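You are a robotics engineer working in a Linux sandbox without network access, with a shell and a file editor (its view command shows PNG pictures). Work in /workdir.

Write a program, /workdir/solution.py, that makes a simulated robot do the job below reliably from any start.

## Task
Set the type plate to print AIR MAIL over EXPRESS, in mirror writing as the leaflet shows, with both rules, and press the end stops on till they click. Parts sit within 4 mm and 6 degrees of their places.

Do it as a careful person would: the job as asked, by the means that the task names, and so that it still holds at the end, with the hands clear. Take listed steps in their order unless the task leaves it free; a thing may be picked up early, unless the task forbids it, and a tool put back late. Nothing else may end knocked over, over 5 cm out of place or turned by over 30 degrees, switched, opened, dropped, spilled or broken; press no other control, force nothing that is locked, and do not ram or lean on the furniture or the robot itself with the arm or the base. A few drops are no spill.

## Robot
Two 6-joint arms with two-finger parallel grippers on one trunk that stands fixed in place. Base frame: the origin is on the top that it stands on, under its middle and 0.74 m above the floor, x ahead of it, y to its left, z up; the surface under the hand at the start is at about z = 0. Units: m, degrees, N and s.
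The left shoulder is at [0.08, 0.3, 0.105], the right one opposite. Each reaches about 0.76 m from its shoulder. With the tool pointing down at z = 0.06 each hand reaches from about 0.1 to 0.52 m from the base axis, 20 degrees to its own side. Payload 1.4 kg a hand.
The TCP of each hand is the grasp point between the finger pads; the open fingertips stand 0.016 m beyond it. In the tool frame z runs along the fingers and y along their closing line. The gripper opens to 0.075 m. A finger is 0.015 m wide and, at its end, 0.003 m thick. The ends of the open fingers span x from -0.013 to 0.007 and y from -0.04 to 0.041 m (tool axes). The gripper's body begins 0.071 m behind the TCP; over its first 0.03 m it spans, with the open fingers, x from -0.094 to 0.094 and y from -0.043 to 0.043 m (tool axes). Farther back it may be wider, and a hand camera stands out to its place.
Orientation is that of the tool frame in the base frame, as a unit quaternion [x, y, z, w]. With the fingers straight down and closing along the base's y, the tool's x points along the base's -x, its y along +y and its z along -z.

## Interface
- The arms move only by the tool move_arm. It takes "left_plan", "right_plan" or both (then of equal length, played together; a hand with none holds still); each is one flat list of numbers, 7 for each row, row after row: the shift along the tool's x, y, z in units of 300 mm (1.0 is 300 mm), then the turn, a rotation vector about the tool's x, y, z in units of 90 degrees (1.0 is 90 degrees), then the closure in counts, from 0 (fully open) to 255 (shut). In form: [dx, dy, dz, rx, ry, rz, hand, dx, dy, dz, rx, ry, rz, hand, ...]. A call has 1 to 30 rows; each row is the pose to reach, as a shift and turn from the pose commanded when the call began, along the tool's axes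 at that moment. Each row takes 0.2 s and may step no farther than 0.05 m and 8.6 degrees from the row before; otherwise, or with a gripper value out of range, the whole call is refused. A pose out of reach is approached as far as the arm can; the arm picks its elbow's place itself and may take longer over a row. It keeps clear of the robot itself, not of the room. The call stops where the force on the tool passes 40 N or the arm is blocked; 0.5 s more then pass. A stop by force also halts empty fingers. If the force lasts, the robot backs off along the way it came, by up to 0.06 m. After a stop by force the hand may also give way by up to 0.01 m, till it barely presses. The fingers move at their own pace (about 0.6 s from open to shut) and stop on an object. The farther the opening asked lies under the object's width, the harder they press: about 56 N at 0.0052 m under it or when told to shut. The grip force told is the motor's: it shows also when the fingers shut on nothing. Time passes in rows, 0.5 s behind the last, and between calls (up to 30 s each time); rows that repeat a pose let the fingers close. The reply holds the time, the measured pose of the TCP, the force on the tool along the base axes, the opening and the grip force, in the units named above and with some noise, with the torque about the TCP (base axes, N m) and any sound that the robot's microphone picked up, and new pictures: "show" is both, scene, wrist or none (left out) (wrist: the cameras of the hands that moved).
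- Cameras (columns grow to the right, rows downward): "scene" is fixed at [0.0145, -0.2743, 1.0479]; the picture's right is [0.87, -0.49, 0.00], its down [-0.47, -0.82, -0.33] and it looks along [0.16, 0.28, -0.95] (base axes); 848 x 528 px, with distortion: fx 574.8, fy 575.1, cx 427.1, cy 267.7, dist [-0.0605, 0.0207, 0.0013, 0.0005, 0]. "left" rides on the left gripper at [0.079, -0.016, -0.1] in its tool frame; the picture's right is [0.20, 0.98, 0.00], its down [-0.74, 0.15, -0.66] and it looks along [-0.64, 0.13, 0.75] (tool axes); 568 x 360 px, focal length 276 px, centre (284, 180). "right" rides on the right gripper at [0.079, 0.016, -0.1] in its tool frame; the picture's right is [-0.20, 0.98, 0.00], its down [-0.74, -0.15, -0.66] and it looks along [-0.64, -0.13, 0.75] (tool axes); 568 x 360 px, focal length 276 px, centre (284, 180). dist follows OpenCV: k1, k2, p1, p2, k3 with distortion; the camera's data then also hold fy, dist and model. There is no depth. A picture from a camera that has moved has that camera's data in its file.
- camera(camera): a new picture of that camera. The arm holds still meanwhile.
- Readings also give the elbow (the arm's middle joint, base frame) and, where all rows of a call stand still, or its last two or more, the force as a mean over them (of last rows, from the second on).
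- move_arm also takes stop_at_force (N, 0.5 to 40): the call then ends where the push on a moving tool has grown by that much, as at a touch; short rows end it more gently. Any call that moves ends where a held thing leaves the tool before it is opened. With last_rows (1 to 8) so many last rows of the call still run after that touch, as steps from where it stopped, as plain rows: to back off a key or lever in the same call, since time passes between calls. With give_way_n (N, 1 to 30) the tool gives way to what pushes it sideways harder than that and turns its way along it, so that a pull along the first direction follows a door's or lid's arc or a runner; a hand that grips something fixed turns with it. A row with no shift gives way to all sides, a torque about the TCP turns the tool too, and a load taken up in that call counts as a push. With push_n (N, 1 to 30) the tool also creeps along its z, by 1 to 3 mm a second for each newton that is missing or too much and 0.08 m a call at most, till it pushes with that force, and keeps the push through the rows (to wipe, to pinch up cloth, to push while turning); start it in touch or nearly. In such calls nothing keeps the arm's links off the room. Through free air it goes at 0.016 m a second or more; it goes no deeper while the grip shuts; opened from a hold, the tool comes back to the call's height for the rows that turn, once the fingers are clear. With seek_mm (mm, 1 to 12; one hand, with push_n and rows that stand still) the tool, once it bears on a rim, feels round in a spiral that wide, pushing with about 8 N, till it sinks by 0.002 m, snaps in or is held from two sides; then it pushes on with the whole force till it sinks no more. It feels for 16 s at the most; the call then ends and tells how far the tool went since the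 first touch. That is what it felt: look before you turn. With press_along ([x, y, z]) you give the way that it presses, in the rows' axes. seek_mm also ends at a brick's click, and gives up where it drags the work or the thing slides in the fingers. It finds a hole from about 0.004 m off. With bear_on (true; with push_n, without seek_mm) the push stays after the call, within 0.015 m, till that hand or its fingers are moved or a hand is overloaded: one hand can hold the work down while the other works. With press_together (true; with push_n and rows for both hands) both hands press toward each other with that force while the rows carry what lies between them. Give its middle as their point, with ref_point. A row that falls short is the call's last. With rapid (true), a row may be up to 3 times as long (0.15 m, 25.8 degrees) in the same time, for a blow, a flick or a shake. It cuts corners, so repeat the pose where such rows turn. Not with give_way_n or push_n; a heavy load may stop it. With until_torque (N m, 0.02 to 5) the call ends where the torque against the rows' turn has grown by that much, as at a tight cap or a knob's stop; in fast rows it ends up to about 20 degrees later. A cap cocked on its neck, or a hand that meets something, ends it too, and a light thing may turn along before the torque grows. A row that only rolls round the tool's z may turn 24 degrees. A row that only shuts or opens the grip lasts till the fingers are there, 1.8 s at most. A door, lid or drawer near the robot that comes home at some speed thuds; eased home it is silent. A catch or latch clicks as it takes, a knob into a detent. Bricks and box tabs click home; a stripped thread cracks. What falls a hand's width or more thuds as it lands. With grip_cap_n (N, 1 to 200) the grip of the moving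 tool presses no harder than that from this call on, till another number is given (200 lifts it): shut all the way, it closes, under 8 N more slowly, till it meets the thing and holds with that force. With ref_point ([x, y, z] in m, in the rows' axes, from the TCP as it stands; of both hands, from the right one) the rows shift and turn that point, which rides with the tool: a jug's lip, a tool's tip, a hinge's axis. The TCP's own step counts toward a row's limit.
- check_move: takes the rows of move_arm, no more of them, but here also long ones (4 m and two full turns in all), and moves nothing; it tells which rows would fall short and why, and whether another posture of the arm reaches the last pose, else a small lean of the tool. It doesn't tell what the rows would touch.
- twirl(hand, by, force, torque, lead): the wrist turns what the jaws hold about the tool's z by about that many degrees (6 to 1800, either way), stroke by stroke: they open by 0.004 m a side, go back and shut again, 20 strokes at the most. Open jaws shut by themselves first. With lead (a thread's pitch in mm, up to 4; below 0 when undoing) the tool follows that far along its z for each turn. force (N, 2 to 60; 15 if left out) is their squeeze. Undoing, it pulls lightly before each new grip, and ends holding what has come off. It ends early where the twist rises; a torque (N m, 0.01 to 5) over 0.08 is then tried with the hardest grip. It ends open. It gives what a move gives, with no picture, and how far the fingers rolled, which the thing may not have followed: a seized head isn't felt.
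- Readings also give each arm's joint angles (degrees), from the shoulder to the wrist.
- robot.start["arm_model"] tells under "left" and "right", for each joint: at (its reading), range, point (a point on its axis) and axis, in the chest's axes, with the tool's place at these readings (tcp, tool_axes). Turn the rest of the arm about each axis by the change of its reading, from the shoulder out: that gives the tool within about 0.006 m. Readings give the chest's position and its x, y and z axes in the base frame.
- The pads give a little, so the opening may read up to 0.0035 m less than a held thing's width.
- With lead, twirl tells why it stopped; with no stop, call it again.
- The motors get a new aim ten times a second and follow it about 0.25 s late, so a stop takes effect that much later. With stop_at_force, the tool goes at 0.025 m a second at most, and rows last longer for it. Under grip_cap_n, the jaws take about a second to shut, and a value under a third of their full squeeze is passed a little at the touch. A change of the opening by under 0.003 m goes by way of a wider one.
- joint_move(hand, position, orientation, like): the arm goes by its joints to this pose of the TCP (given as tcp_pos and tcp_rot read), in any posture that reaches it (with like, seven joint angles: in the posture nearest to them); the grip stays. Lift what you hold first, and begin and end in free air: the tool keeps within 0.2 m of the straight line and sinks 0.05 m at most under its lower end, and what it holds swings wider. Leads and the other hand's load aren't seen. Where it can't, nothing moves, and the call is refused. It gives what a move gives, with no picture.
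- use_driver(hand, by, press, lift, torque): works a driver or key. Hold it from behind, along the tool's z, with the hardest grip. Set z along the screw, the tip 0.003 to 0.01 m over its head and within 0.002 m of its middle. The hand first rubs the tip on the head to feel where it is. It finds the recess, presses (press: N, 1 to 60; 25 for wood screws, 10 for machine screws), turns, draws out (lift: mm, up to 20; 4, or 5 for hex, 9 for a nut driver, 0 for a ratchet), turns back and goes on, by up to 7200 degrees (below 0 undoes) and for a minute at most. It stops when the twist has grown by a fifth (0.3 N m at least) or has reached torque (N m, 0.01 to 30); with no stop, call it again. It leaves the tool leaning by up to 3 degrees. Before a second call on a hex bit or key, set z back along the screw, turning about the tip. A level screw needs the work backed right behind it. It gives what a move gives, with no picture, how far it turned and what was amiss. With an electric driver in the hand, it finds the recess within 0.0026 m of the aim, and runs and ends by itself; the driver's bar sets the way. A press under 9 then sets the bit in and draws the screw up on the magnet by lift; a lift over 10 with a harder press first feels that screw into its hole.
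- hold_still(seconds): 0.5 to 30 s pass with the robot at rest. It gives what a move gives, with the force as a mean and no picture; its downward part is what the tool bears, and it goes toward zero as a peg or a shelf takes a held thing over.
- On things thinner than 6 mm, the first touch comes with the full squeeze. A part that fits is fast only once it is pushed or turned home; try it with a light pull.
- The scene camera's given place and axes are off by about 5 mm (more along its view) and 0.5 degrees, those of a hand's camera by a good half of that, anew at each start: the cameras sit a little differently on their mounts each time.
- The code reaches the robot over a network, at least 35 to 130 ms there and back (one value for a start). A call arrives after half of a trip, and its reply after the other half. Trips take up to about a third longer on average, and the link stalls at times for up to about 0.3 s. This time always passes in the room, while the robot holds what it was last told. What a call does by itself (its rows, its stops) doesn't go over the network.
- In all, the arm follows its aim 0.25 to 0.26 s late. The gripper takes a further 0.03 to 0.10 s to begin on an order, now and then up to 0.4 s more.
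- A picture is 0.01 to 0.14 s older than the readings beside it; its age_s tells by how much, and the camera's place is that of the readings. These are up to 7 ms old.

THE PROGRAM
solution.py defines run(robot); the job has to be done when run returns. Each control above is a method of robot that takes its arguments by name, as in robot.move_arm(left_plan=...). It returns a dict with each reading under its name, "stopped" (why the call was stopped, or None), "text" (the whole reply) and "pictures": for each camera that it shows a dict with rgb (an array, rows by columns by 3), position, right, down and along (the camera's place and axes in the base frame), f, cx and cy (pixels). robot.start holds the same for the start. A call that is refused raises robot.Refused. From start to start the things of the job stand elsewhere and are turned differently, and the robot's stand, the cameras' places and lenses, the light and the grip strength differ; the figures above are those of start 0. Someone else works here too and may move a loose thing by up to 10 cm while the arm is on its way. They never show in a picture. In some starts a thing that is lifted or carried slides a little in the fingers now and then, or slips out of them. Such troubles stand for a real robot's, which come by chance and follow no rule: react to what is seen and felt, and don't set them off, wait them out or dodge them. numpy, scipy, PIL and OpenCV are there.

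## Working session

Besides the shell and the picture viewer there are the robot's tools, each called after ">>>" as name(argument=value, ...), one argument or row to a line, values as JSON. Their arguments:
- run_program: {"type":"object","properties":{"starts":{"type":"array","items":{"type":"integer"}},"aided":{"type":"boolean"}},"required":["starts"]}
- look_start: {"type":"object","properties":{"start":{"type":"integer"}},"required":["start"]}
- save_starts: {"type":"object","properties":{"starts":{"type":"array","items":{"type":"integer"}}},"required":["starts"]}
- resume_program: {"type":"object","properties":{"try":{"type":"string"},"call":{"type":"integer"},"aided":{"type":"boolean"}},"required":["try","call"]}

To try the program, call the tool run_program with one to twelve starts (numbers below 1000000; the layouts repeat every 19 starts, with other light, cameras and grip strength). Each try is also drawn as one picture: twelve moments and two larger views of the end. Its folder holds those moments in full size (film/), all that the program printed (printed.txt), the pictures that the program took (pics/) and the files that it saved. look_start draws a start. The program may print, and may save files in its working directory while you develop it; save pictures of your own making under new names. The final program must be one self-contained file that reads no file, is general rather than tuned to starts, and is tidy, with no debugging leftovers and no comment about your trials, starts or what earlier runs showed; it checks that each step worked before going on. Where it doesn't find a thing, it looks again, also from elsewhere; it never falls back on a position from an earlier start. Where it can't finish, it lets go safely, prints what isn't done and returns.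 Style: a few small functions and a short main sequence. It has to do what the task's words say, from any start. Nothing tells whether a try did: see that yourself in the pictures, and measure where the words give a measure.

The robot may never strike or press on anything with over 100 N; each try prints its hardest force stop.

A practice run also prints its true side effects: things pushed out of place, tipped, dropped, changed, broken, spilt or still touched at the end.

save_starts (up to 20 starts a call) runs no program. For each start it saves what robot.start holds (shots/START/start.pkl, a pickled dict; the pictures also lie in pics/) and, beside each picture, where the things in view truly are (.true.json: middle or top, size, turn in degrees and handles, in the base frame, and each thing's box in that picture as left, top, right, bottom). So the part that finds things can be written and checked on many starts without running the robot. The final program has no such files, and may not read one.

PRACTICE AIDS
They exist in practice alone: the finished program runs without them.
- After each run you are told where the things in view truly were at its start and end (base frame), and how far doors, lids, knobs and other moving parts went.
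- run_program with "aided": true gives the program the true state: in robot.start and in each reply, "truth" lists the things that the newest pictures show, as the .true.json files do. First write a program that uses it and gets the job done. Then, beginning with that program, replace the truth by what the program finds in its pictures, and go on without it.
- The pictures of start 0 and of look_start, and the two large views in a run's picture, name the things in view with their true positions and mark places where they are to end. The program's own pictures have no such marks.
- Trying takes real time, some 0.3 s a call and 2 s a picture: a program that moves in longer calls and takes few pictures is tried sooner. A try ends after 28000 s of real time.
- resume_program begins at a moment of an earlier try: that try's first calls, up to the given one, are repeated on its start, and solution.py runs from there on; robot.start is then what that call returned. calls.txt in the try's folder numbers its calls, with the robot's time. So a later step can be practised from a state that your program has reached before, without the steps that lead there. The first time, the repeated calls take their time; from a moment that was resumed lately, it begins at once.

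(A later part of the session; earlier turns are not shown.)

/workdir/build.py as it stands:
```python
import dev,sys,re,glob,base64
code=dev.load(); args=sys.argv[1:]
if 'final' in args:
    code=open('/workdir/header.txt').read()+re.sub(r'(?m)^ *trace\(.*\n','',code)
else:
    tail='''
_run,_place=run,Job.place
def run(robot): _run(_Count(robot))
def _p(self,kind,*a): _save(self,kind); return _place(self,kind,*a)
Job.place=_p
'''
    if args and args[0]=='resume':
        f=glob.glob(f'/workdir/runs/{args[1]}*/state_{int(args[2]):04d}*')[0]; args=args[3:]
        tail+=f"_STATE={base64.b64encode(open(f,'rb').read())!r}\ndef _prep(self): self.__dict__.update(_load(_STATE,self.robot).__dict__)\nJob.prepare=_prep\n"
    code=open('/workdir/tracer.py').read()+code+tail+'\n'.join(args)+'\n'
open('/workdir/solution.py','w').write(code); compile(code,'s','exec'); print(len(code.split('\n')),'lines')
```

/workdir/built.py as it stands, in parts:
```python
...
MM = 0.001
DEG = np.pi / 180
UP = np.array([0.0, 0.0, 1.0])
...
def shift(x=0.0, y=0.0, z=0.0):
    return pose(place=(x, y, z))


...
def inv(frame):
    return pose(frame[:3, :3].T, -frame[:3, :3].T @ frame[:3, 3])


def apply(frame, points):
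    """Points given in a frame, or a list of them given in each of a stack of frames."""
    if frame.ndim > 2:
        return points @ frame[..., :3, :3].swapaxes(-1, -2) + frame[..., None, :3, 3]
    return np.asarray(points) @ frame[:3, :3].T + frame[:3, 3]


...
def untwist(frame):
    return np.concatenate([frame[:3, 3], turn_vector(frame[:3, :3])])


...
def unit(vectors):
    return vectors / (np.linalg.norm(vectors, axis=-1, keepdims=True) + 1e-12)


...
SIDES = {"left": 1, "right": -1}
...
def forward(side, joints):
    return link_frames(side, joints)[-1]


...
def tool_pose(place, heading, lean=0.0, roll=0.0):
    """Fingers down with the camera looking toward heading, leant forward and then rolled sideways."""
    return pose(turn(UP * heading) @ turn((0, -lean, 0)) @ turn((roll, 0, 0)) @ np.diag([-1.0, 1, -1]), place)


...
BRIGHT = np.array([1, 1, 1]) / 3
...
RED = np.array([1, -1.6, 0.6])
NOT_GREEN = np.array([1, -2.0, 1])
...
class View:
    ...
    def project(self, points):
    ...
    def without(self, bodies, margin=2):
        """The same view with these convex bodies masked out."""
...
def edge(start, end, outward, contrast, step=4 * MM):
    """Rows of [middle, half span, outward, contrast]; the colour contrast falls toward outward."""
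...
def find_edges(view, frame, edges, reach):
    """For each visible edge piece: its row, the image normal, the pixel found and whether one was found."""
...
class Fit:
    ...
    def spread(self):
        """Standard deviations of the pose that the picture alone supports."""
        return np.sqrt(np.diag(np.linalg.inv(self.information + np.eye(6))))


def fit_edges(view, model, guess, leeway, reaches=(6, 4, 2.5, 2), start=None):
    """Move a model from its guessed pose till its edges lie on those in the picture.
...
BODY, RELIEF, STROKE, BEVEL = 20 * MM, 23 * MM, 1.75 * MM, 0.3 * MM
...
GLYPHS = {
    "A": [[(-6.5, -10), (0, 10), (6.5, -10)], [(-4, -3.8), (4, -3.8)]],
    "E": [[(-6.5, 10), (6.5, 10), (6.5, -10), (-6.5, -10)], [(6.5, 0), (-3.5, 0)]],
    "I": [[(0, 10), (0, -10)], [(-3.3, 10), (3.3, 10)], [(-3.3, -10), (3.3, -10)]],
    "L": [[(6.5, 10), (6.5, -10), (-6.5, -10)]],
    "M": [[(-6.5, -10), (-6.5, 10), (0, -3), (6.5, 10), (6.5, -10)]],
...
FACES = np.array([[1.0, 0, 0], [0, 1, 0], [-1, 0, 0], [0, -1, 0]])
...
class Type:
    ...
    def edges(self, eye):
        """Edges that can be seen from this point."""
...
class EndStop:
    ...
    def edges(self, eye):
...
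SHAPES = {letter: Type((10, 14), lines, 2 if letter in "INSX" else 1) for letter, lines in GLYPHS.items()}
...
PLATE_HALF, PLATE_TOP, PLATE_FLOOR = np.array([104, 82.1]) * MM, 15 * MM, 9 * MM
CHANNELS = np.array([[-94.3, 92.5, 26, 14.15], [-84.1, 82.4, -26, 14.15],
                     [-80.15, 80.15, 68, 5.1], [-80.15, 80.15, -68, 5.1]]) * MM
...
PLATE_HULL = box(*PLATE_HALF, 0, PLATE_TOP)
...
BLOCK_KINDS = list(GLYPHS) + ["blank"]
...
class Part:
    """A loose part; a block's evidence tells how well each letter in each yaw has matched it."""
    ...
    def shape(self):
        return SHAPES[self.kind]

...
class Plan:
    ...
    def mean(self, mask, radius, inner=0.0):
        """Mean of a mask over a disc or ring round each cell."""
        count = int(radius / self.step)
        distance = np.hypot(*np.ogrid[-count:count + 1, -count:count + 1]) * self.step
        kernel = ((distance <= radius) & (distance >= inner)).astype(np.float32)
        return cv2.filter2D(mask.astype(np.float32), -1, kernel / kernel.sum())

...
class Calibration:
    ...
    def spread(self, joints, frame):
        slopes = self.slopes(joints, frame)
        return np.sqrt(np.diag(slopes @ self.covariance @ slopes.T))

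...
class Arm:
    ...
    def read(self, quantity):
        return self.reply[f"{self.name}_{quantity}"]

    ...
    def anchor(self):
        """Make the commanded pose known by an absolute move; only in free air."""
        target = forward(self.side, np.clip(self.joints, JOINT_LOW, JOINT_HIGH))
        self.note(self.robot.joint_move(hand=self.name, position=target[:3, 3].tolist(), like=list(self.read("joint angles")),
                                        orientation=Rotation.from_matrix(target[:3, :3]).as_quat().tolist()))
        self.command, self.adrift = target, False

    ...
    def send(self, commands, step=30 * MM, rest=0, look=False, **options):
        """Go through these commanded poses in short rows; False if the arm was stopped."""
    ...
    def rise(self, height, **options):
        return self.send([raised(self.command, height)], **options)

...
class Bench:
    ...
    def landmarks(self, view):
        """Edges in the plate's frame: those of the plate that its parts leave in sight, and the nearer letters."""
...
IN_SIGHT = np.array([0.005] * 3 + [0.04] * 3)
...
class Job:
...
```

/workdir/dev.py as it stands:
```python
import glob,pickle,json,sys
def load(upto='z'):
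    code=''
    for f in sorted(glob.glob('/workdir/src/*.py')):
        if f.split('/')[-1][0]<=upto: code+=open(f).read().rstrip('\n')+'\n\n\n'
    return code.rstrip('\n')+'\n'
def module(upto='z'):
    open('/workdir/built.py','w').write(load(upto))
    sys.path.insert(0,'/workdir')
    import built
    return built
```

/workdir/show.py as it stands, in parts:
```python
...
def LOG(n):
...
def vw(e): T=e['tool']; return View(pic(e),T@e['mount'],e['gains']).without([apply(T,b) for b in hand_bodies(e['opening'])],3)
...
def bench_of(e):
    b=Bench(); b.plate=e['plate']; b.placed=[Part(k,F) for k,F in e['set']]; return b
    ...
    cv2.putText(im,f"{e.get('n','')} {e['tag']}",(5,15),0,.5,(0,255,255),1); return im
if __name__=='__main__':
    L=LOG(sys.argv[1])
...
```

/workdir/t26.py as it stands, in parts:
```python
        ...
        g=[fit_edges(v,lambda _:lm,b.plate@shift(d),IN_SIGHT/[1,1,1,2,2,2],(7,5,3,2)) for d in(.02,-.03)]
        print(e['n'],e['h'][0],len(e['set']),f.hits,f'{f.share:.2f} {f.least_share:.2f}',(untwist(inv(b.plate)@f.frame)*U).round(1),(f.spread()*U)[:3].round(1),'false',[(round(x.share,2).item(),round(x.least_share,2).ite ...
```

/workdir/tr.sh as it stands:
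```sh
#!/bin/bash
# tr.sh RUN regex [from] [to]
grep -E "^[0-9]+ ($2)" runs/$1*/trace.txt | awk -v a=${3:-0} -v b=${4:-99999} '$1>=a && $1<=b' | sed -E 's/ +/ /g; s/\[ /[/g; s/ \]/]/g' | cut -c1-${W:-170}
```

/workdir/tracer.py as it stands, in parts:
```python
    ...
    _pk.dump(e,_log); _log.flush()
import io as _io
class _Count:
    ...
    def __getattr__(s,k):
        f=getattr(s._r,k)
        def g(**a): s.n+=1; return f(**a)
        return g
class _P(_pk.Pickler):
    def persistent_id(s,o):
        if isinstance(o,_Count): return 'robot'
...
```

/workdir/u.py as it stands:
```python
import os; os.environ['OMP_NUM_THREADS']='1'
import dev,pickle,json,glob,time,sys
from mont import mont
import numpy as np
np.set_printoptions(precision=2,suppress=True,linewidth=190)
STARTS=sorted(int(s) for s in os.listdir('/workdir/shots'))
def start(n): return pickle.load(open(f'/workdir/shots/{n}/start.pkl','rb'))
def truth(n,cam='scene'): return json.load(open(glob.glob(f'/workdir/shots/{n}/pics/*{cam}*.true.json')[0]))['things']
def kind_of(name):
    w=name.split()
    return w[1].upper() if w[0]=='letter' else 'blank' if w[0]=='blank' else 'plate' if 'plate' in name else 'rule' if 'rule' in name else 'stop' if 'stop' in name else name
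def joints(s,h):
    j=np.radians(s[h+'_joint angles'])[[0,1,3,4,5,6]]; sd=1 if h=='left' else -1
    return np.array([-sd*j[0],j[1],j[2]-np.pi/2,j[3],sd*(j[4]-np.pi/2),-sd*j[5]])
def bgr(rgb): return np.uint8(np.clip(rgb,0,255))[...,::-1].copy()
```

```bash
cd /workdir && cat > t29.py <<'E'
from show import *
import built
built.SEEN_LOWER=0
def nominal(e):
    out=[];cnt={}
    for k,F in e['set']:
        if k in BLOCK_KINDS:
            r=int(F[1,3]<0); c=cnt[r]=cnt.get(r,-1)+1; out.append(Part(k,shift(CHANNELS[r,1]-(c+.5)*20.1*MM,*F[1:3,3])))
        else: out.append(Part(k,shift(0 if k=='rule' else F[0,3],*F[1:3,3])))
    return out
if __name__=='__main__':
  for n in sys.argv[1:]:
    L=LOG(n); last=-99
    for e in L:
        if e['tag']!='plate' or not e.get('file') or len(e['set'])<3 or e['n']<last+14: continue
        v=vw(e)
        if 'H' in e: v=v.without([apply(e['tool']@e['H'],SHAPES[e['kind']].hull)])
        b=bench_of(e); b.placed=nominal(e); lm=b.landmarks(v); ink=(lm[:,9:]==RED).all(1)
        f=fit_edges(v,lambda _:lm[~ink],e['plate'],IN_SIGHT/[1,1,1,2,2,2],(7,5,3,2))
        eye=apply(inv(f.frame),v.camera[:3,3])
        rows=[]
        for p in b.placed:
            if p.kind in GLYPHS and unit(eye-p.place-UP*RELIEF)[2]>.5:
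                i=p.shape.edges(eye-p.place); rows.append(i[(i[:,9:]==RED).all(1)]+np.r_[p.place,np.zeros(9)])
        if not rows: continue
        rows=np.vstack(rows); g=fit_edges(v,lambda _:rows,f.frame,[.003]*3+[1e-4]*3,(4,3,2,2))
        if g.hits<40: continue
        last=e['n']; print(e['n'],e['h'][0],'eye',(eye*1000).round(),f.hits,f'{f.share:.2f}',(f.spread()*U)[:3].round(1),'| ink',g.hits,f'{g.share:.2f}',(untwist(inv(f.frame)@g.frame)*U)[:3].round(1))
E
python3 t29.py 019_start0 019_start5 | sed -E 's/ +/ /g' | head -48
```

```text
293 l eye [-44. -43. 158.] 63 0.98 [0.3 0.4 0.3] | ink 41 0.79 [ 0.5 0.6 -1.5]
307 l eye [-41. -42. 115.] 68 1.00 [0.3 0.1 0.1] | ink 51 0.81 [ 0.7 0.7 -1.7]
321 l eye [-64. -40. 160.] 58 0.98 [0.4 0.3 0.2] | ink 48 0.70 [ 0.4 0.6 -1.2]
335 l eye [-62. -42. 116.] 73 1.00 [0.3 0.1 0.1] | ink 59 0.83 [ 0.8 0.7 -1.8]
349 r eye [131. -40. 160.] 89 1.00 [0.5 0.1 0.2] | ink 59 0.56 [ 0.1 0.2 -0.5]
363 r eye [135. -40. 113.] 86 0.92 [1.1 0.3 0.3] | ink 50 0.83 [-0.6 0.1 -1.3]
377 r eye [133. -40. 118.] 72 1.00 [0.6 0.1 0.1] | ink 42 0.61 [-1.1 0.4 -1.7]
405 r eye [150. -41. 99.] 78 0.97 [1.1 0.2 0.2] | ink 48 0.83 [-0.1 0.1 -1.2]
421 r eye [ 95. -40. 160.] 72 1.00 [0.4 0.1 0.2] | ink 63 0.58 [-0.3 0.4 -1.1]
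435 r eye [ 94. -42. 112.] 84 0.95 [0.4 0.1 0.1] | ink 45 0.45 [-1.8 0.9 -2.5]
449 r eye [ 75. -41. 160.] 70 1.00 [0.4 0.2 0.2] | ink 59 0.63 [ 0. 0.1 -1.2]
463 r eye [ 75. -40. 114.] 81 0.95 [0.4 0.1 0.1] | ink 48 0.49 [0.1 0.1 0.8]
477 r eye [ 53. -41. 159.] 67 0.99 [0.3 0.3 0.2] | ink 58 0.62 [ 0.3 -0. -0.1]
494 r eye [ 61. -39. 111.] 68 0.94 [0.3 0.1 0.1] | ink 49 0.51 [ 0.1 -0.1 0.6]
510 l eye [-135. 52. 125.] 48 1.00 [1.4 0.3 0.4] | ink 52 0.49 [-1.4 0.8 1.8]
524 l eye [-137. 53. 133.] 61 1.00 [0.7 0.1 0.2] | ink 44 0.40 [-0.1 -0.5 -1. ]
538 r eye [139. -83. 145.] 18 0.90 [216.4 0.8 192.2] | ink 101 0.61 [-0.8 -0.3 0.2]
553 r eye [139. -81. 131.] 13 0.76 [902. 14.4 442.6] | ink 61 0.50 [-0.9 -0.6 0.3]
567 l eye [-139. -85. 160.] 25 1.00 [13.2 0.1 3.3] | ink 112 0.66 [-2.1 0.1 -0.3]
589 l eye [-139. -85. 160.] 25 1.00 [13. 0.1 3.3] | ink 110 0.65 [-1.5 0.1 -0.1]
611 l eye [-189. 12. 159.] 16 0.46 [0.3 0.4 0.3] | ink 66 0.72 [ 0.2 -0.2 -1.4]
626 l eye [-190. 12. 143.] 15 0.38 [1. 1.2 0.3] | ink 48 0.67 [ 1.5 -0.3 -2.2]
650 l eye [-190. 11. 159.] 13 0.37 [0.9 1.4 0.3] | ink 62 0.69 [ 0. 0.2 -1.4]
665 l eye [-190. 13. 144.] 14 0.36 [12.4 1.3 2.5] | ink 49 0.64 [ 1.5 -0.3 -2.1]
689 l eye [-191. 12. 158.] 17 0.47 [0.2 0.3 0.3] | ink 62 0.70 [ 0.1 -0.2 -1.5]
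704 l eye [-189. 14. 143.] 14 0.37 [1.3 1.6 0.3] | ink 51 0.66 [ 1.6 -0.4 -2.3]
```

```bash
cd /workdir && for r in 019_start0 019_start5 017; do W=120 ./tr.sh $r "sunk" | cut -d' ' -f3,5- | tr '\n' ';' | sed -E 's/\[([-0-9.]+) ([-0-9.]+) ([-0-9.]+) [^]]*\] \[[^,]*, [^,]*, ([^]]*)\]/\1,\2,z\3 F\4/g'; echo; done; sed -n 1,40p t19.py | cut -c1-200
```

```text
L 1.6,0.2,z0.5 F4.7;R -0.4,0.2,z-0.4 F4.7;L 1.9,-0.3,z-0.5 F4.0;R 0.1,-0.4,z-0.8 F4.4;L 0.4,-0.6,z-0.1 F6.4;L 0.3,-0.3,z0.2 F9.7;L -0.7,-0.1,z0.4 F6.4;R -0.1,0.1,z-1.4 F3.8;L -0.7,-0.1,z-0.2 F2.9;L 0.2,-0.4,z0.8 F4.0;R 0.8,-0.,z-0.8 F6.8;R -0.6,0.3,z-1.4 F3.2;R 0.2,-0.2,z-0.9 F3.9;R 0.8,-0.2,z-0.5 F4.8;R 0.1,0.,z-0.9 F4.7;L 2.3,0.1,z2.5 F7.3;L -1.7,-0.7,z1.7 F7.5;
R -0.3,0.2,z-1.2 F6.7;L 1.7,-0.,z-0.7 F3.7;R -1.1,-0.1,z-1.4 F3.8;R -0.8,0.,z-0.4 F3.8;R -2.,0.4,z-1. F3.5;
L 0.8,-0.,z-0.1 F5.2;R -0.8,0.1,z-0.9 F3.0;L 1.3,-0.4,z-0.6 F3.6;R -0.9,0.1,z-1.5 F5.8;L 0.2,-0.4,z-0.1 F6.4;L 0.9,0.,z0.5 F5.5;L 0.3,0.4,z-0.4 F4.9;R 1.6,-0.,z-1.1 F5.1;L 1.2,-0.2,z-0.4 F5.6;L 1.1,-0.7,z1.4 F6.0;R -0.3,-0.1,z-1.3 F6.5;R -1.4,-0.1,z-1.1 F4.6;R 0.3,0.1,z-0.9 F5.9;R -0.3,-0.5,z-0.1 F5.0;R -0.3,-0.2,z0.2 F2.3;L -0.9,-0.6,z1.5 F5.3;
from show import *
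V=[]
for S in (0,5,10):
    for h,r,C in pickle.load(open(f'cal{S}.pkl','rb')):
        p=r['pictures'][h]; T=C@inv(camera_mount(SIDES[h])); v=View(p,C,white_balance(p)).without([apply(T,b) for b in hand_bodies(.075)],12)
        x=truth(S)[0]; f=fit_edges(v,plate_edges,flat_pose(*x['centre'][:2],x['yaw']*DEG),[.01]*3+[.05]*3,(8,5,3,2))
        if f.share>.85 and f.hits>70: V.append((v,f.frame))
for pin in PINS:
    A=[];b=[];E=[]
    for v,F in V:
        g=np.stack(np.meshgrid(np.arange(-4,4,.1)*MM+pin[0],np.arange(-4,4,.1)*MM+pin[1],[20.3*MM]),-1)[:,:,0]; px=v.project(apply(F,g))
        if sample(v.clear,px).min()<1: continue
        im=cv2.GaussianBlur(sample(v.rgb,px)@BRIGHT,(0,0),6); 
        if im.max()<1.2*np.median(im): continue
        w=np.clip(im-(im.max()+np.median(im))/2,0,None); c=(g*w[...,None]).sum((0,1))/w.sum(); eye=apply(inv(F),v.camera[:3,3]); d=unit(c-eye)
        M=np.eye(3)-np.outer(d,d); A.append(M); b.append(M@c); E.append((c,d))
    x=np.linalg.lstsq(np.vstack(A),np.concatenate(b),rcond=None)[0]
    for _ in range(3):
        r=np.array([np.linalg.norm(M@x-bb) for M,bb in zip(A,b)]); k=r<max(.4*MM,np.median(r)*1.5)
        x=np.linalg.lstsq(np.vstack([M for M,kk in zip(A,k) if kk]),np.concatenate([M for M,kk in zip(b,k) if kk]),rcond=None)[0]
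    print(len(A),k.sum(),x/MM,np.median(r)/MM,np.mean([d for c,d in E],0),np.std([d for c,d in E],0))
```

```bash
cd /workdir && cat > t27.py <<'E'
from show import *
import collections,built
from t29 import nominal
built.SEEN_LOWER=1.4*MM
R=collections.defaultdict(list)
def cand(eye,c,z,way):
    rows=[]
    for i,o in enumerate(FACES):
        a,b=PLATE_HULL[i],PLATE_HULL[(i+1)%4]
        if (eye-a)@o>0:
            r=edge(a+UP*z,b+UP*z,way,c,8*MM)[1:-1]
            s=eye-r[:,:3]; rows.append(r[(s@o)/(s**2).sum(1)>0.8])
    return np.vstack(rows+[np.zeros((0,12))])
BL=np.array([0,-1,1.])
for n in sys.argv[1:]:
  L=LOG(n); last=-9
  for e in L:
    if e['tag']!='plate' or not e.get('file') or e['n']<last+5: continue
    v=vw(e)
    if 'H' in e: v=v.without([apply(e['tool']@e['H'],SHAPES[e['kind']].hull)])
    b=bench_of(e); b.placed=nominal(e); lm=b.landmarks(v)
    if len(cand(apply(inv(e['plate']),v.camera[:3,3]),BL,0,-UP))<5: continue
    last=e['n']; f=fit_edges(v,lambda _:lm,e['plate'],IN_SIGHT/[1,1,1,2,2,2],(7,5,3,2))
    if f.hits<30 or f.share<.45 or (f.spread()[:3]>1.2*MM).any(): continue
    eye=apply(inv(f.frame),v.camera[:3,3])
    for name,c,z in [('top bright',BRIGHT,PLATE_TOP),('top blue',BRIGHT*.5+BL,PLATE_TOP),('top blue2',BRIGHT*.3+2*BL,PLATE_TOP),('foot ng',NOT_GREEN,0),('foot dark',-BRIGHT,0),('foot mix',-BRIGHT+NOT_GREEN,0),('foot g',np.array([0,-1.5,0]),0)]:
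        ed=cand(eye,c,z,-UP)
        if not len(ed): continue
        ed,nn,t,ff=find_edges(v,f.frame,ed,3); P=apply(f.frame,ed[:,:3])
        r=((t-v.project(P))*nn).sum(1)
        if len(r)>4: R[name,n].append((ff.mean(),np.median(r[ff]) if ff.sum()>2 else np.nan,np.std(r[ff]) if ff.sum()>2 else np.nan))
for k in sorted(R): x=np.array(R[k]); print(k,len(x),f'found {x[:,0].mean():.2f} min {x[:,0].min():.2f} px {np.nanmedian(x[:,1]):.2f} sd between {np.nanstd(x[:,1]):.2f} within {np.nanmedian(x[:,2]):.2f}')
E
python3 t27.py 019_start0 018_start5 019_start5 2>/dev/null
```

```text
('foot dark', '018_start5') 1 found 0.84 min 0.84 px 1.71 sd between 0.00 within 0.36
('foot dark', '019_start0') 16 found 0.70 min 0.00 px -0.01 sd between 0.49 within 0.11
('foot dark', '019_start5') 5 found 0.96 min 0.80 px 0.29 sd between 0.84 within 0.36
('foot g', '018_start5') 1 found 1.00 min 1.00 px 1.51 sd between 0.00 within 0.54
('foot g', '019_start0') 16 found 0.90 min 0.50 px 0.08 sd between 0.52 within 0.16
('foot g', '019_start5') 5 found 1.00 min 1.00 px 0.24 sd between 0.87 within 0.41
('foot mix', '018_start5') 1 found 1.00 min 1.00 px 1.44 sd between 0.00 within 0.60
('foot mix', '019_start0') 16 found 0.91 min 0.50 px 0.10 sd between 0.44 within 0.15
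('foot mix', '019_start5') 5 found 1.00 min 1.00 px 0.25 sd between 0.89 within 0.42
('foot ng', '018_start5') 1 found 0.11 min 0.11 px nan sd between nan within nan
('foot ng', '019_start0') 16 found 0.18 min 0.00 px 0.06 sd between 0.10 within 0.19
('foot ng', '019_start5') 5 found 0.18 min 0.00 px 0.04 sd between 0.10 within 0.60
('top blue', '018_start5') 1 found 1.00 min 1.00 px 2.65 sd between 0.00 within 0.46
('top blue', '019_start0') 25 found 1.00 min 1.00 px 0.56 sd between 0.87 within 0.18
('top blue', '019_start5') 6 found 0.55 min 0.11 px -2.11 sd between 0.52 within 0.26
('top blue2', '018_start5') 1 found 0.84 min 0.84 px 2.70 sd between 0.00 within 0.45
('top blue2', '019_start0') 25 found 1.00 min 0.94 px 0.66 sd between 0.82 within 0.16
('top blue2', '019_start5') 6 found 0.56 min 0.11 px -2.15 sd between 0.70 within 0.18
('top bright', '018_start5') 1 found 0.89 min 0.89 px 2.60 sd between 0.00 within 0.51
('top bright', '019_start0') 25 found 0.99 min 0.83 px 0.44 sd between 0.89 within 0.19
('top bright', '019_start5') 6 found 0.54 min 0.05 px -2.24 sd between 0.50 within 0.26
```

```bash
cd /workdir && W=150 ./tr.sh 019_start5 "move|grasp|part|held" 14 34;  W=250 ./tr.sh 019_start5 "survey" 198 199; W=250 ./tr.sh 019_start5 "survey|move" 236 250; python3 show.py 019_start5 3 1 None 196 199 203 -196 -201 -203 2>&1 | tail -1
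```

```text
15 move A cost 0.11 right (0.439,0.044,-145) lean 25 w 28 spot None
16 part R t=64.0 A(0.439,0.043,-145) 54 1.00 [0.2 -0.2 0.7 0.2 0.5 0.7]
17 part R t=65.9 A(0.438,0.043,-144) 47 0.92 [-0.8 0.7 -1. -0.4 0.5 0.8]
18 part R t=67.4 A(0.439,0.042,-144) 48 0.96 [-0.5 0.3 -0.9 -0.8 0.5 0.]
19 grasp R t=67.4 [2.7 -0. -8.3 -0. -0.5 -0.]
22 move A cost 1.29 left (0.501,0.084,155) lean 25 w 28 spot (0.210,0.180,-150)
23 part L t=88.8 A(0.501,0.081,155) 48 0.92 [1.2 0.4 1.3 -0.2 1. 0.4]
24 part L t=90.7 A(0.499,0.081,155) 51 0.96 [-1.3 0.6 -1.8 0.2 0.3 -0.8]
25 part L t=92.4 A(0.500,0.080,155) 48 0.94 [-2. 0.4 -2.1 0.7 -0. -0.4]
26 grasp L t=92.4 [0.1 -0. -1.3 -0. -0.3 -0.]
27 held L t=95.5 [24, 23, 13, 0, 12, 0, 11] 0.83 [-0.8 0.1 1.2 0.1 0.1 0.]
28 held L t=99.4 [26, 26, 26, 0, 12, 0, 7] 0.90 [-0.8 0.1 1.1 0. 0.1 0.]
29 move A cost 0.11 right (0.211,0.180,-150) lean 25 w 28 spot None
30 part R t=123.2 A(0.213,0.183,-150) 53 0.98 [4.2 -0.2 4.5 0.1 0.9 0.6]
31 part R t=125.0 A(0.209,0.180,-149) 51 0.98 [0.2 -0.9 0.5 -0.4 0.4 0.3]
32 part R t=126.4 A(0.209,0.181,-148) 46 0.94 [-0.2 -0.5 -0.3 -0.6 0.3 0.1]
33 grasp R t=126.4 [1.1 -0. -1.2 -0. -0.3 -0.]
34 held R t=129.5 [29, 11, 14, 6, 5, 0, 6] 0.97 [-0.1 -0. 0.1 0. 0.2 0.]
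245 survey plate (0.317,-0.003,-90) E(0.467,-0.216,130) E(0.387,0.252,-5) I(0.474,-0.012,100) L(0.149,0.080,-15) N(0.377,-0.167,85) P(0.170,-0.079,-25) R(0.311,0.149,130) S(0.373,-0.252,110) S(0.084,-0.128,110) T(0.311,-0.227,-90) X(0.234,-0.146,0) r
```

```bash
cd /workdir && W=700 ./tr.sh 019_start5 "survey" 0 14 | tail -1; python3 show.py 019_start5 3 1 None -16 -17 -18 -196 -201 -203 2>&1 | tail -1
```

```text
2 survey plate (0.316,-0.003,90) A(0.439,0.044,-145) A(0.501,0.084,155) E(0.467,-0.216,130) E(0.387,0.252,0) I(0.474,-0.012,100) I(0.295,0.205,120) L(0.149,0.080,-15) M(0.094,0.053,75) N(0.377,-0.167,85) P(0.170,-0.079,-25) R(0.166,0.013,-50) R(0.311,0.149,130) S(0.373,-0.252,110) S(0.084,-0.128,110) T(0.311,-0.226,-90) X(0.233,-0.146,0) blank(0.239,-0.357,145) rule(0.413,-0.327,-23) rule(0.435,0.262,-80) stop(0.308,-0.286,0) stop(0.316,0.464,0)
```

View /workdir/v/m.png

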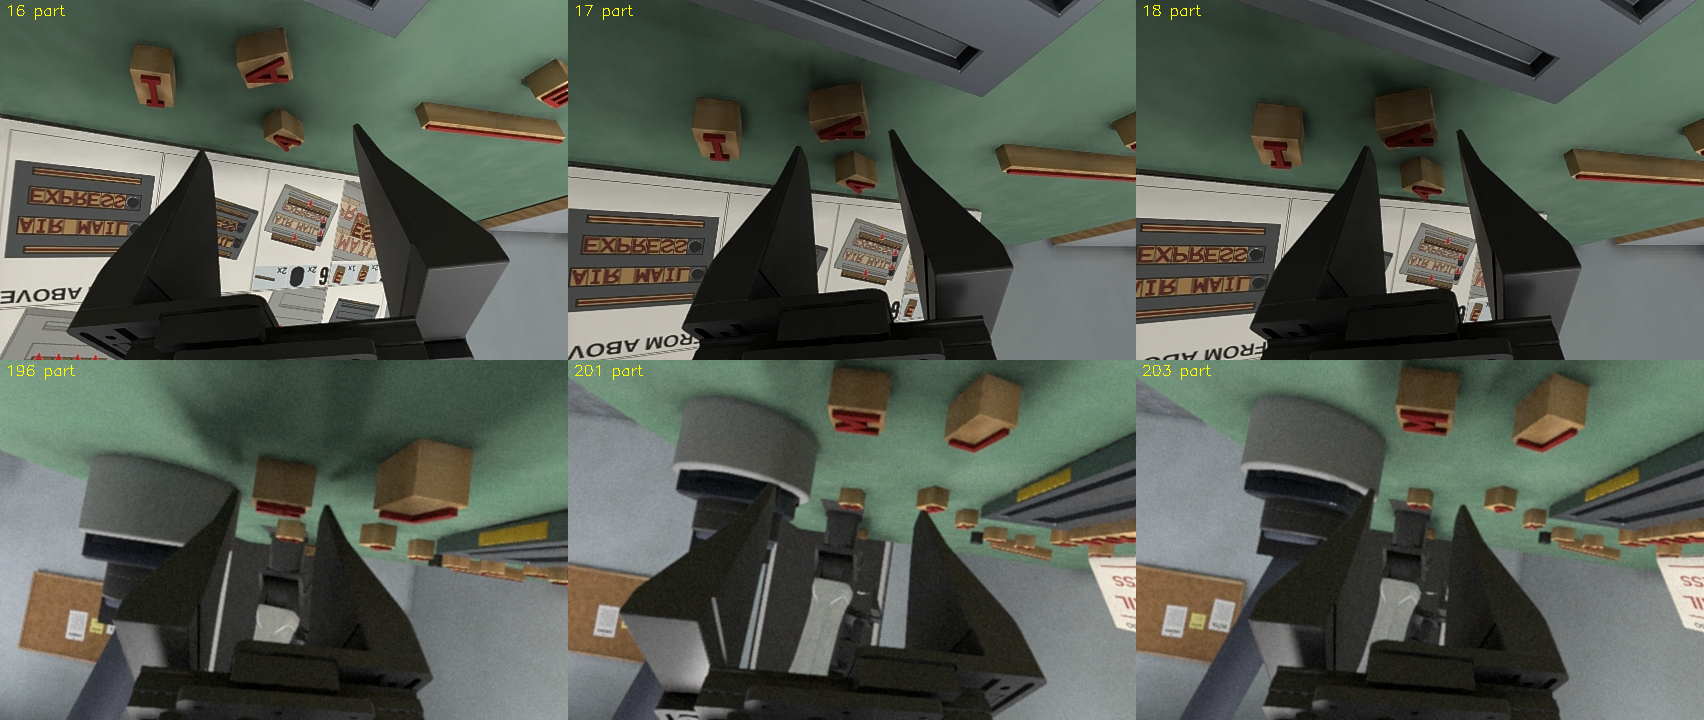

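```bash
cd /workdir && python3 - <<'E'
import sys; sys.path.insert(0,'/workdir')
from show import *
L=LOG('019_start5')
for i in (16,17,18,19,194,195,196,197,201,202,203,208,210): e=L[i]; print(i,np.degrees(e['joints']).round(1),(e['tool'][:3,3]*1000).round(1),(forward(SIDES[e['h']],e['joints'])[:3,3]*1000).round(1),e['opening'])
print((L[18]['cal']*np.r_[[1000]*3,[57.3]*21]).round(1))
E
ls runs/019_start5/pics | sed -n '1,12p' | tr '\n' ' '; cat runs/019_start5/pics/$(ls runs/019_start5/pics | grep json | grep -v true| sed -n 12p) | cut -c1-400
```

```text
16 [ 42.3  45.3 -37.6  60.6  -2.1   3.2] [437.5  44.5  80.2] [437.3  37.9  77.7] 0.075
17 [ 42.2  44.4 -27.7  51.8  -2.    2.6] [436.   42.   42.9] [435.9  35.5  40.9] 0.044
18 [ 41.9  44.8 -26.5  49.7  -1.2   1.7] [438.9  43.4  36.4] [438.8  36.9  33.7] 0.044
19 [ 41.9  44.8 -26.5  49.7  -1.2   1.7] [439.   43.2  36.8] [438.8  36.9  33.7] 0.044
194 [-64.7 -30.8  55.5  34.  -25.7  31.2] [96.7 58.7 78. ] [108.   77.4  64.6] 0.0746
195 [-65.3 -27.   61.4  24.1 -25.7  31. ] [96.5 53.7 45.6] [107.7  72.9  32.5] 0.0437
196 [-65.4 -25.6  65.1  18.1 -25.3  30.4] [96.9 53.4 29.3] [108.1  72.6  16. ] 0.0437
197 [-65.4 -25.6  65.1  18.1 -25.3  30.4] [97.  53.3 29.4] [108.1  72.6  16. ] 0.0437
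201 [-64.8 -37.7  59.7  34.7 -22.2  26.2] [94.9 77.1 72.9] [106.3  95.9  59.6] 0.0746
202 [-64.9 -37.7  59.7  34.7 -22.2  26.2] [94.8 76.7 73.1] [106.1  95.9  59.6] 0.0437
203 [-64.8 -37.7  59.7  34.7 -22.2  26.2] [94.9 76.8 73. ] [106.2  95.9  59.6] 0.0437
208 [67.1 33.6 -8.2 78.5 29.1 65.5] [84.7 76.  76.4] [88.5 65.1 84.2] 0.075
210 [68.  41.1 -9.4 75.5 28.1 58. ] [84.9 78.3 29. ] [88.7 67.4 39. ] 0.0359
[-9.4  0.  -1.4  0.  -0.1 -0.4  0.1 -0.5 -0.2 -3.5 -0.7  3.   0.   0.   0.1  0.3  0.2  0.  -0.  -0.  -0.   0.  -0.  -0. ]
000_left.json 000_left.png 000_right.json 000_right.png 000_scene.json 000_scene.png 006_scene.json 006_scene.png 012_scene.json 012_scene.png 015_right.json 015_right.png {"position": [0.3404, -0.0172, 0.1413], "right": [-0.4629, 0.8842, 0.0627], "down": [0.4348, 0.1648, 0.8853], "along": [0.7725, 0.437, -0.4606], "f": 275.9, "cx": 284.0, "cy": 180.0, "age_s": 0.046}
```

View /workdir/runs/019_start5/film.png

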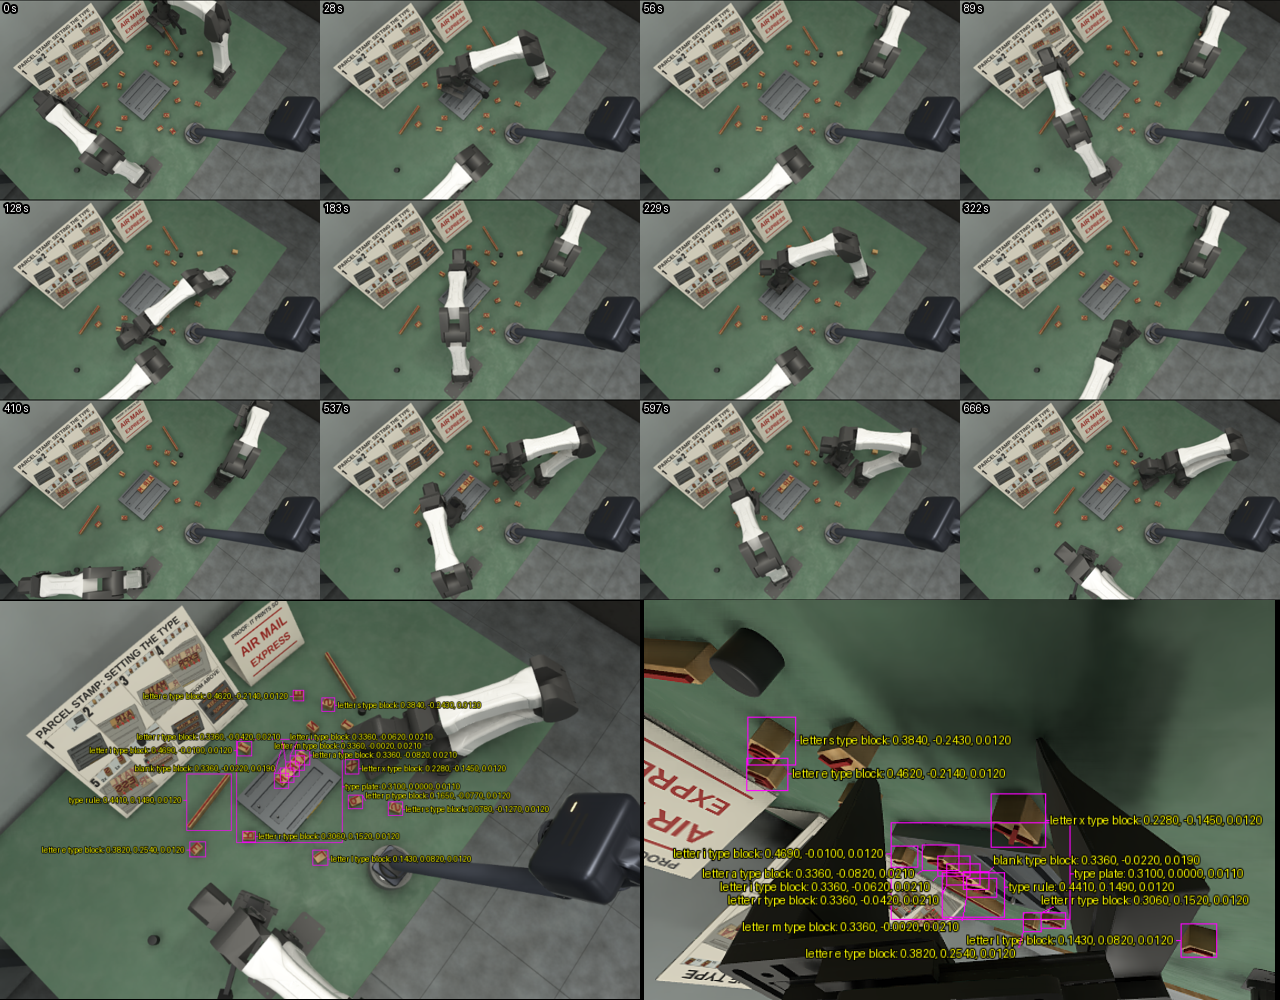

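```bash
cd /workdir && W=500 ./tr.sh 019_start5 "survey" 19 22 | sed -E 's/ (E|I|L|M|N|P|R|T|X|blank|stop)\([^)]*\)//g'; W=500 ./tr.sh 019_start5 "survey" 190 250 | sed -E 's/ (E|I|L|N|P|R|T|X|blank|stop)\([^)]*\)//g'
```

```text
20 survey plate (0.316,-0.003,-90) A(0.439,0.042,-144) A(0.500,0.083,155) S(0.373,-0.252,110) S(0.084,-0.128,110) rule(0.413,-0.327,-23) rule(0.435,0.262,-82)
21 survey plate (0.316,-0.003,-90) A(0.501,0.084,155) S(0.373,-0.252,110) S(0.084,-0.128,110) rule(0.413,-0.329,-22) rule(0.435,0.262,-80)
205 survey plate (0.317,-0.003,-90) M(0.092,0.076,92) S(0.373,-0.252,110) S(0.084,-0.128,110) rule(0.413,-0.327,-22) rule(0.434,0.262,-80)
206 survey plate (0.317,-0.003,-90) M(0.090,0.078,85) S(0.373,-0.252,110) S(0.084,-0.128,110) rule(0.413,-0.328,-24) rule(0.434,0.262,-82)
245 survey plate (0.317,-0.003,-90) S(0.373,-0.252,110) S(0.084,-0.128,110) rule(0.413,-0.328,-24) rule(0.435,0.262,-80)
```

```bash
cd /workdir && python3 - <<'E'
s=open('tracer.py').read()
s=s.replace("def g(**a): s.n+=1; return f(**a)","""def g(**a):
            s.n+=1; r=f(**a)
            print(s.n,f'#{_n[0]}',k,' | '.join(l for l in r['text'].split('\\n') if not l.startswith(('left_','right_','chest'))),file=_say,flush=True); return r""")
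s=s.replace("import io as _io","import io as _io; _say=open('texts.txt','w')")
open('tracer.py','w').write(s)
E
cat > e1.py <<'E'
def run(robot):
    robot=_Count(robot); job=Job(robot); a=job.arms[0]; a.anchor()
    def rep(t): print(t,(a.command[:3,3]*1000).round(),a.read('tcp_pos'),a.reply['stopped'],[k for k in a.reply if not k.startswith(('left_','right_'))])
    a.send([tool_pose((0.25,0.15,0.1),-40*DEG,0.3),tool_pose((0.106,0.096,0.1),-95*DEG,35*DEG)]); rep(1)
    a.send([tool_pose((0.106,0.096,0.06),-95*DEG,35*DEG)]); rep(2)
    a.send([tool_pose((0.106,0.13,0.03),-95*DEG,35*DEG)]); rep(3)
    a.rise(0.08); rep(4)
    a.anchor(); rep(5)
    a.send([tool_pose((0.25,0.15,0.15),-40*DEG,0.3),tool_pose((0.4,0.0,0.15),-40*DEG,0.),tool_pose((0.5,-0.1,0.15),-40*DEG,0.)]); rep(6)
    a.send([shift(-0.1,0.1,0)@a.command]); rep(7)
    r=robot.check_move(left_plan=[0,0,-0.1,0,0,0,0,-1.5,0,-0.1,0,0,0,0]); print(r)
E
python3 build.py "$(cat e1.py)"
```

```text
1611 lines
```

>>> run_program(
  starts=[0],
)

```text
start 0: the program ran to its end; ended at 13 s after 9 calls; force stops 0; side effects: none; picture: runs/020_start0/film.png
truly, at the start (base frame, m): type plate middle [0.31, 0.0, 0.011], turned -90.0 degrees; letter a type block middle [0.433, 0.103, 0.012], turned -48.0 degrees; letter i type block middle [0.332, -0.412, 0.012], turned 22.0 degrees; letter r type block middle [0.269, 0.234, 0.012], turned -133.0 degrees; blank type block middle [0.427, -0.328, 0.01], turned 73.0 degrees; letter m type block middle [0.19, 0.047, 0.012], turned 34.0 degrees; letter a type block middle [0.419, 0.274, 0.012], turned -14.0 degrees; letter i type block middle [0.467, 0.351, 0.012], turned -58.0 degrees; letter l type block middle [0.232, 0.163,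 0.012], turned -139.0 degrees; letter e type block middle [0.382, -0.359, 0.012], turned -10.0 degrees; letter x type block middle [0.453, 0.017, 0.012], turned 150.0 degrees; letter p type block middle [0.173, -0.117, 0.012], turned 129.0 degrees; letter r type block middle [0.255, 0.359, 0.012], turned -62.0 degrees; letter e type block middle [0.501, -0.072, 0.012], turned 25.0 degrees; letter s type block middle [0.225, -0.23, 0.012], turned 123.0 degrees; letter s type block middle [0.397, -0.23, 0.012], turned 25.0 degrees
truly, at the end (base frame, m): type plate middle [0.31, 0.0, 0.011], turned -90.0 degrees; letter a type block middle [0.433, 0.103, 0.012], turned -48.0 degrees; letter i type block middle [0.332, -0.412, 0.012], turned 22.0 degrees; letter r type block middle [0.269, 0.234, 0.012], turned -133.0 degrees; blank type block middle [0.427, -0.328, 0.01], turned 73.0 degrees; letter m type block middle [0.19, 0.047, 0.012], turned 34.0 degrees; letter a type block middle [0.419, 0.274, 0.012], turned -14.0 degrees; letter i type block middle [0.467, 0.351, 0.012], turned -58.0 degrees; letter l type block middle [0.232, 0.163, 0.012], turned -139.0 degrees; letter e type block middle [0.382, -0.359, 0.012], turned -10.0 degrees; letter x type block middle [0.453, 0.017, 0.012], turned 150.0 degrees; letter p type block middle [0.173, -0.117, 0.012], turned 129.0 degrees; letter r type block middle [0.255, 0.359, 0.012], turned -62.0 degrees; letter e type block middle [0.501, -0.072, 0.012], turned 25.0 degrees; letter s type block middle [0.225, -0.23, 0.012], turned 123.0 degrees; letter s type block middle [0.397, -0.23, 0.012], turned 25.0 degrees
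1 [106.  96. 100.] [0.1071, 0.0962, 0.1014] None ['stopped', 'text', 'time_s', "left joints allow a turn about the tool's z of", 'chest position', 'chest axes', 'pictures']
2 [106.  96.  60.] [0.1069, 0.0959, 0.0854] None ['stopped', 'text', 'time_s', 'left hand out of reach, approached as far as the arm can', "left joints allow a turn about the tool's z of", 'chest position', 'chest axes', 'pictures']
3 [106. 130.  30.] [0.107, 0.0959, 0.0855] None ['stopped', 'text', 'time_s', 'left hand out of reach, approached as far as the arm can', "left joints allow a turn about the tool's z of", 'chest position', 'chest axes', 'pictures']
4 [106. 130. 110.] [0.1066, 0.0971, 0.1625] None ['stopped', 'text', 'time_s', "left joints allow a turn about the tool's z of", 'chest position', 'chest axes', 'pictures']
5 [107.  97. 162.] [0.1068, 0.0971, 0.1624] None ['stopped', 'text', 'time_s', 'chest position', 'chest axes', 'pictures']
6 [ 500. -100.  150.] [0.3566, 0.0454, 0.15] None ['stopped', 'text', 'time_s', 'left hand out of reach, approached as far as the arm can', "left joints allow a turn about the tool's z of", 'chest position', 'chest axes', 'pictures']
7 [400.   0. 150.] [0.2573, 0.1422, 0.1365] None ['stopped', 'text', 'time_s', "left joints allow a turn about the tool's z of", 'chest position', 'chest axes', 'pictures']
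{'stopped': None, 'text': 'left hand would fall short: row 2 (row 2: joint 4 at its end (1 is at the shoulder); short by 0.348 m and 0.0 degrees; no clear posture reaches the last pose from here)', 'left hand would fall short': 'row 2 (row 2: joint 4 at its end (1 is at the shoulder); short by 0.348 m and 0.0 degrees; no clear posture reaches the last pose from here)', 'pictures': {}}
```

```bash
cd /workdir && cut -c1-420 runs/020_start0/texts.txt | sed -n '3,4p;7p'
```

```text
3 #0 move_arm time_s: 5.2 | left hand out of reach, approached as far as the arm can: row 1 (row 1: the arm would meet the robot's body; short by 0.004 m and 0.0 degrees) | left joints allow a turn about the tool's z of: [100.0, 0.0]
4 #0 move_arm time_s: 6.0 | left hand out of reach, approached as far as the arm can: row 1 (row 1: the arm would meet the robot's body; short by 0.023 m and 0.0 degrees) | left joints allow a turn about the tool's z of: [100.0, 0.0]
7 #0 move_arm time_s: 11.4 | left hand out of reach, approached as far as the arm can: row 14 (row 14: joint 4 at its end (1 is at the shoulder); short by 0.008 m and 1.0 degrees) | left joints allow a turn about the tool's z of: [120.0, -120.0]
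```

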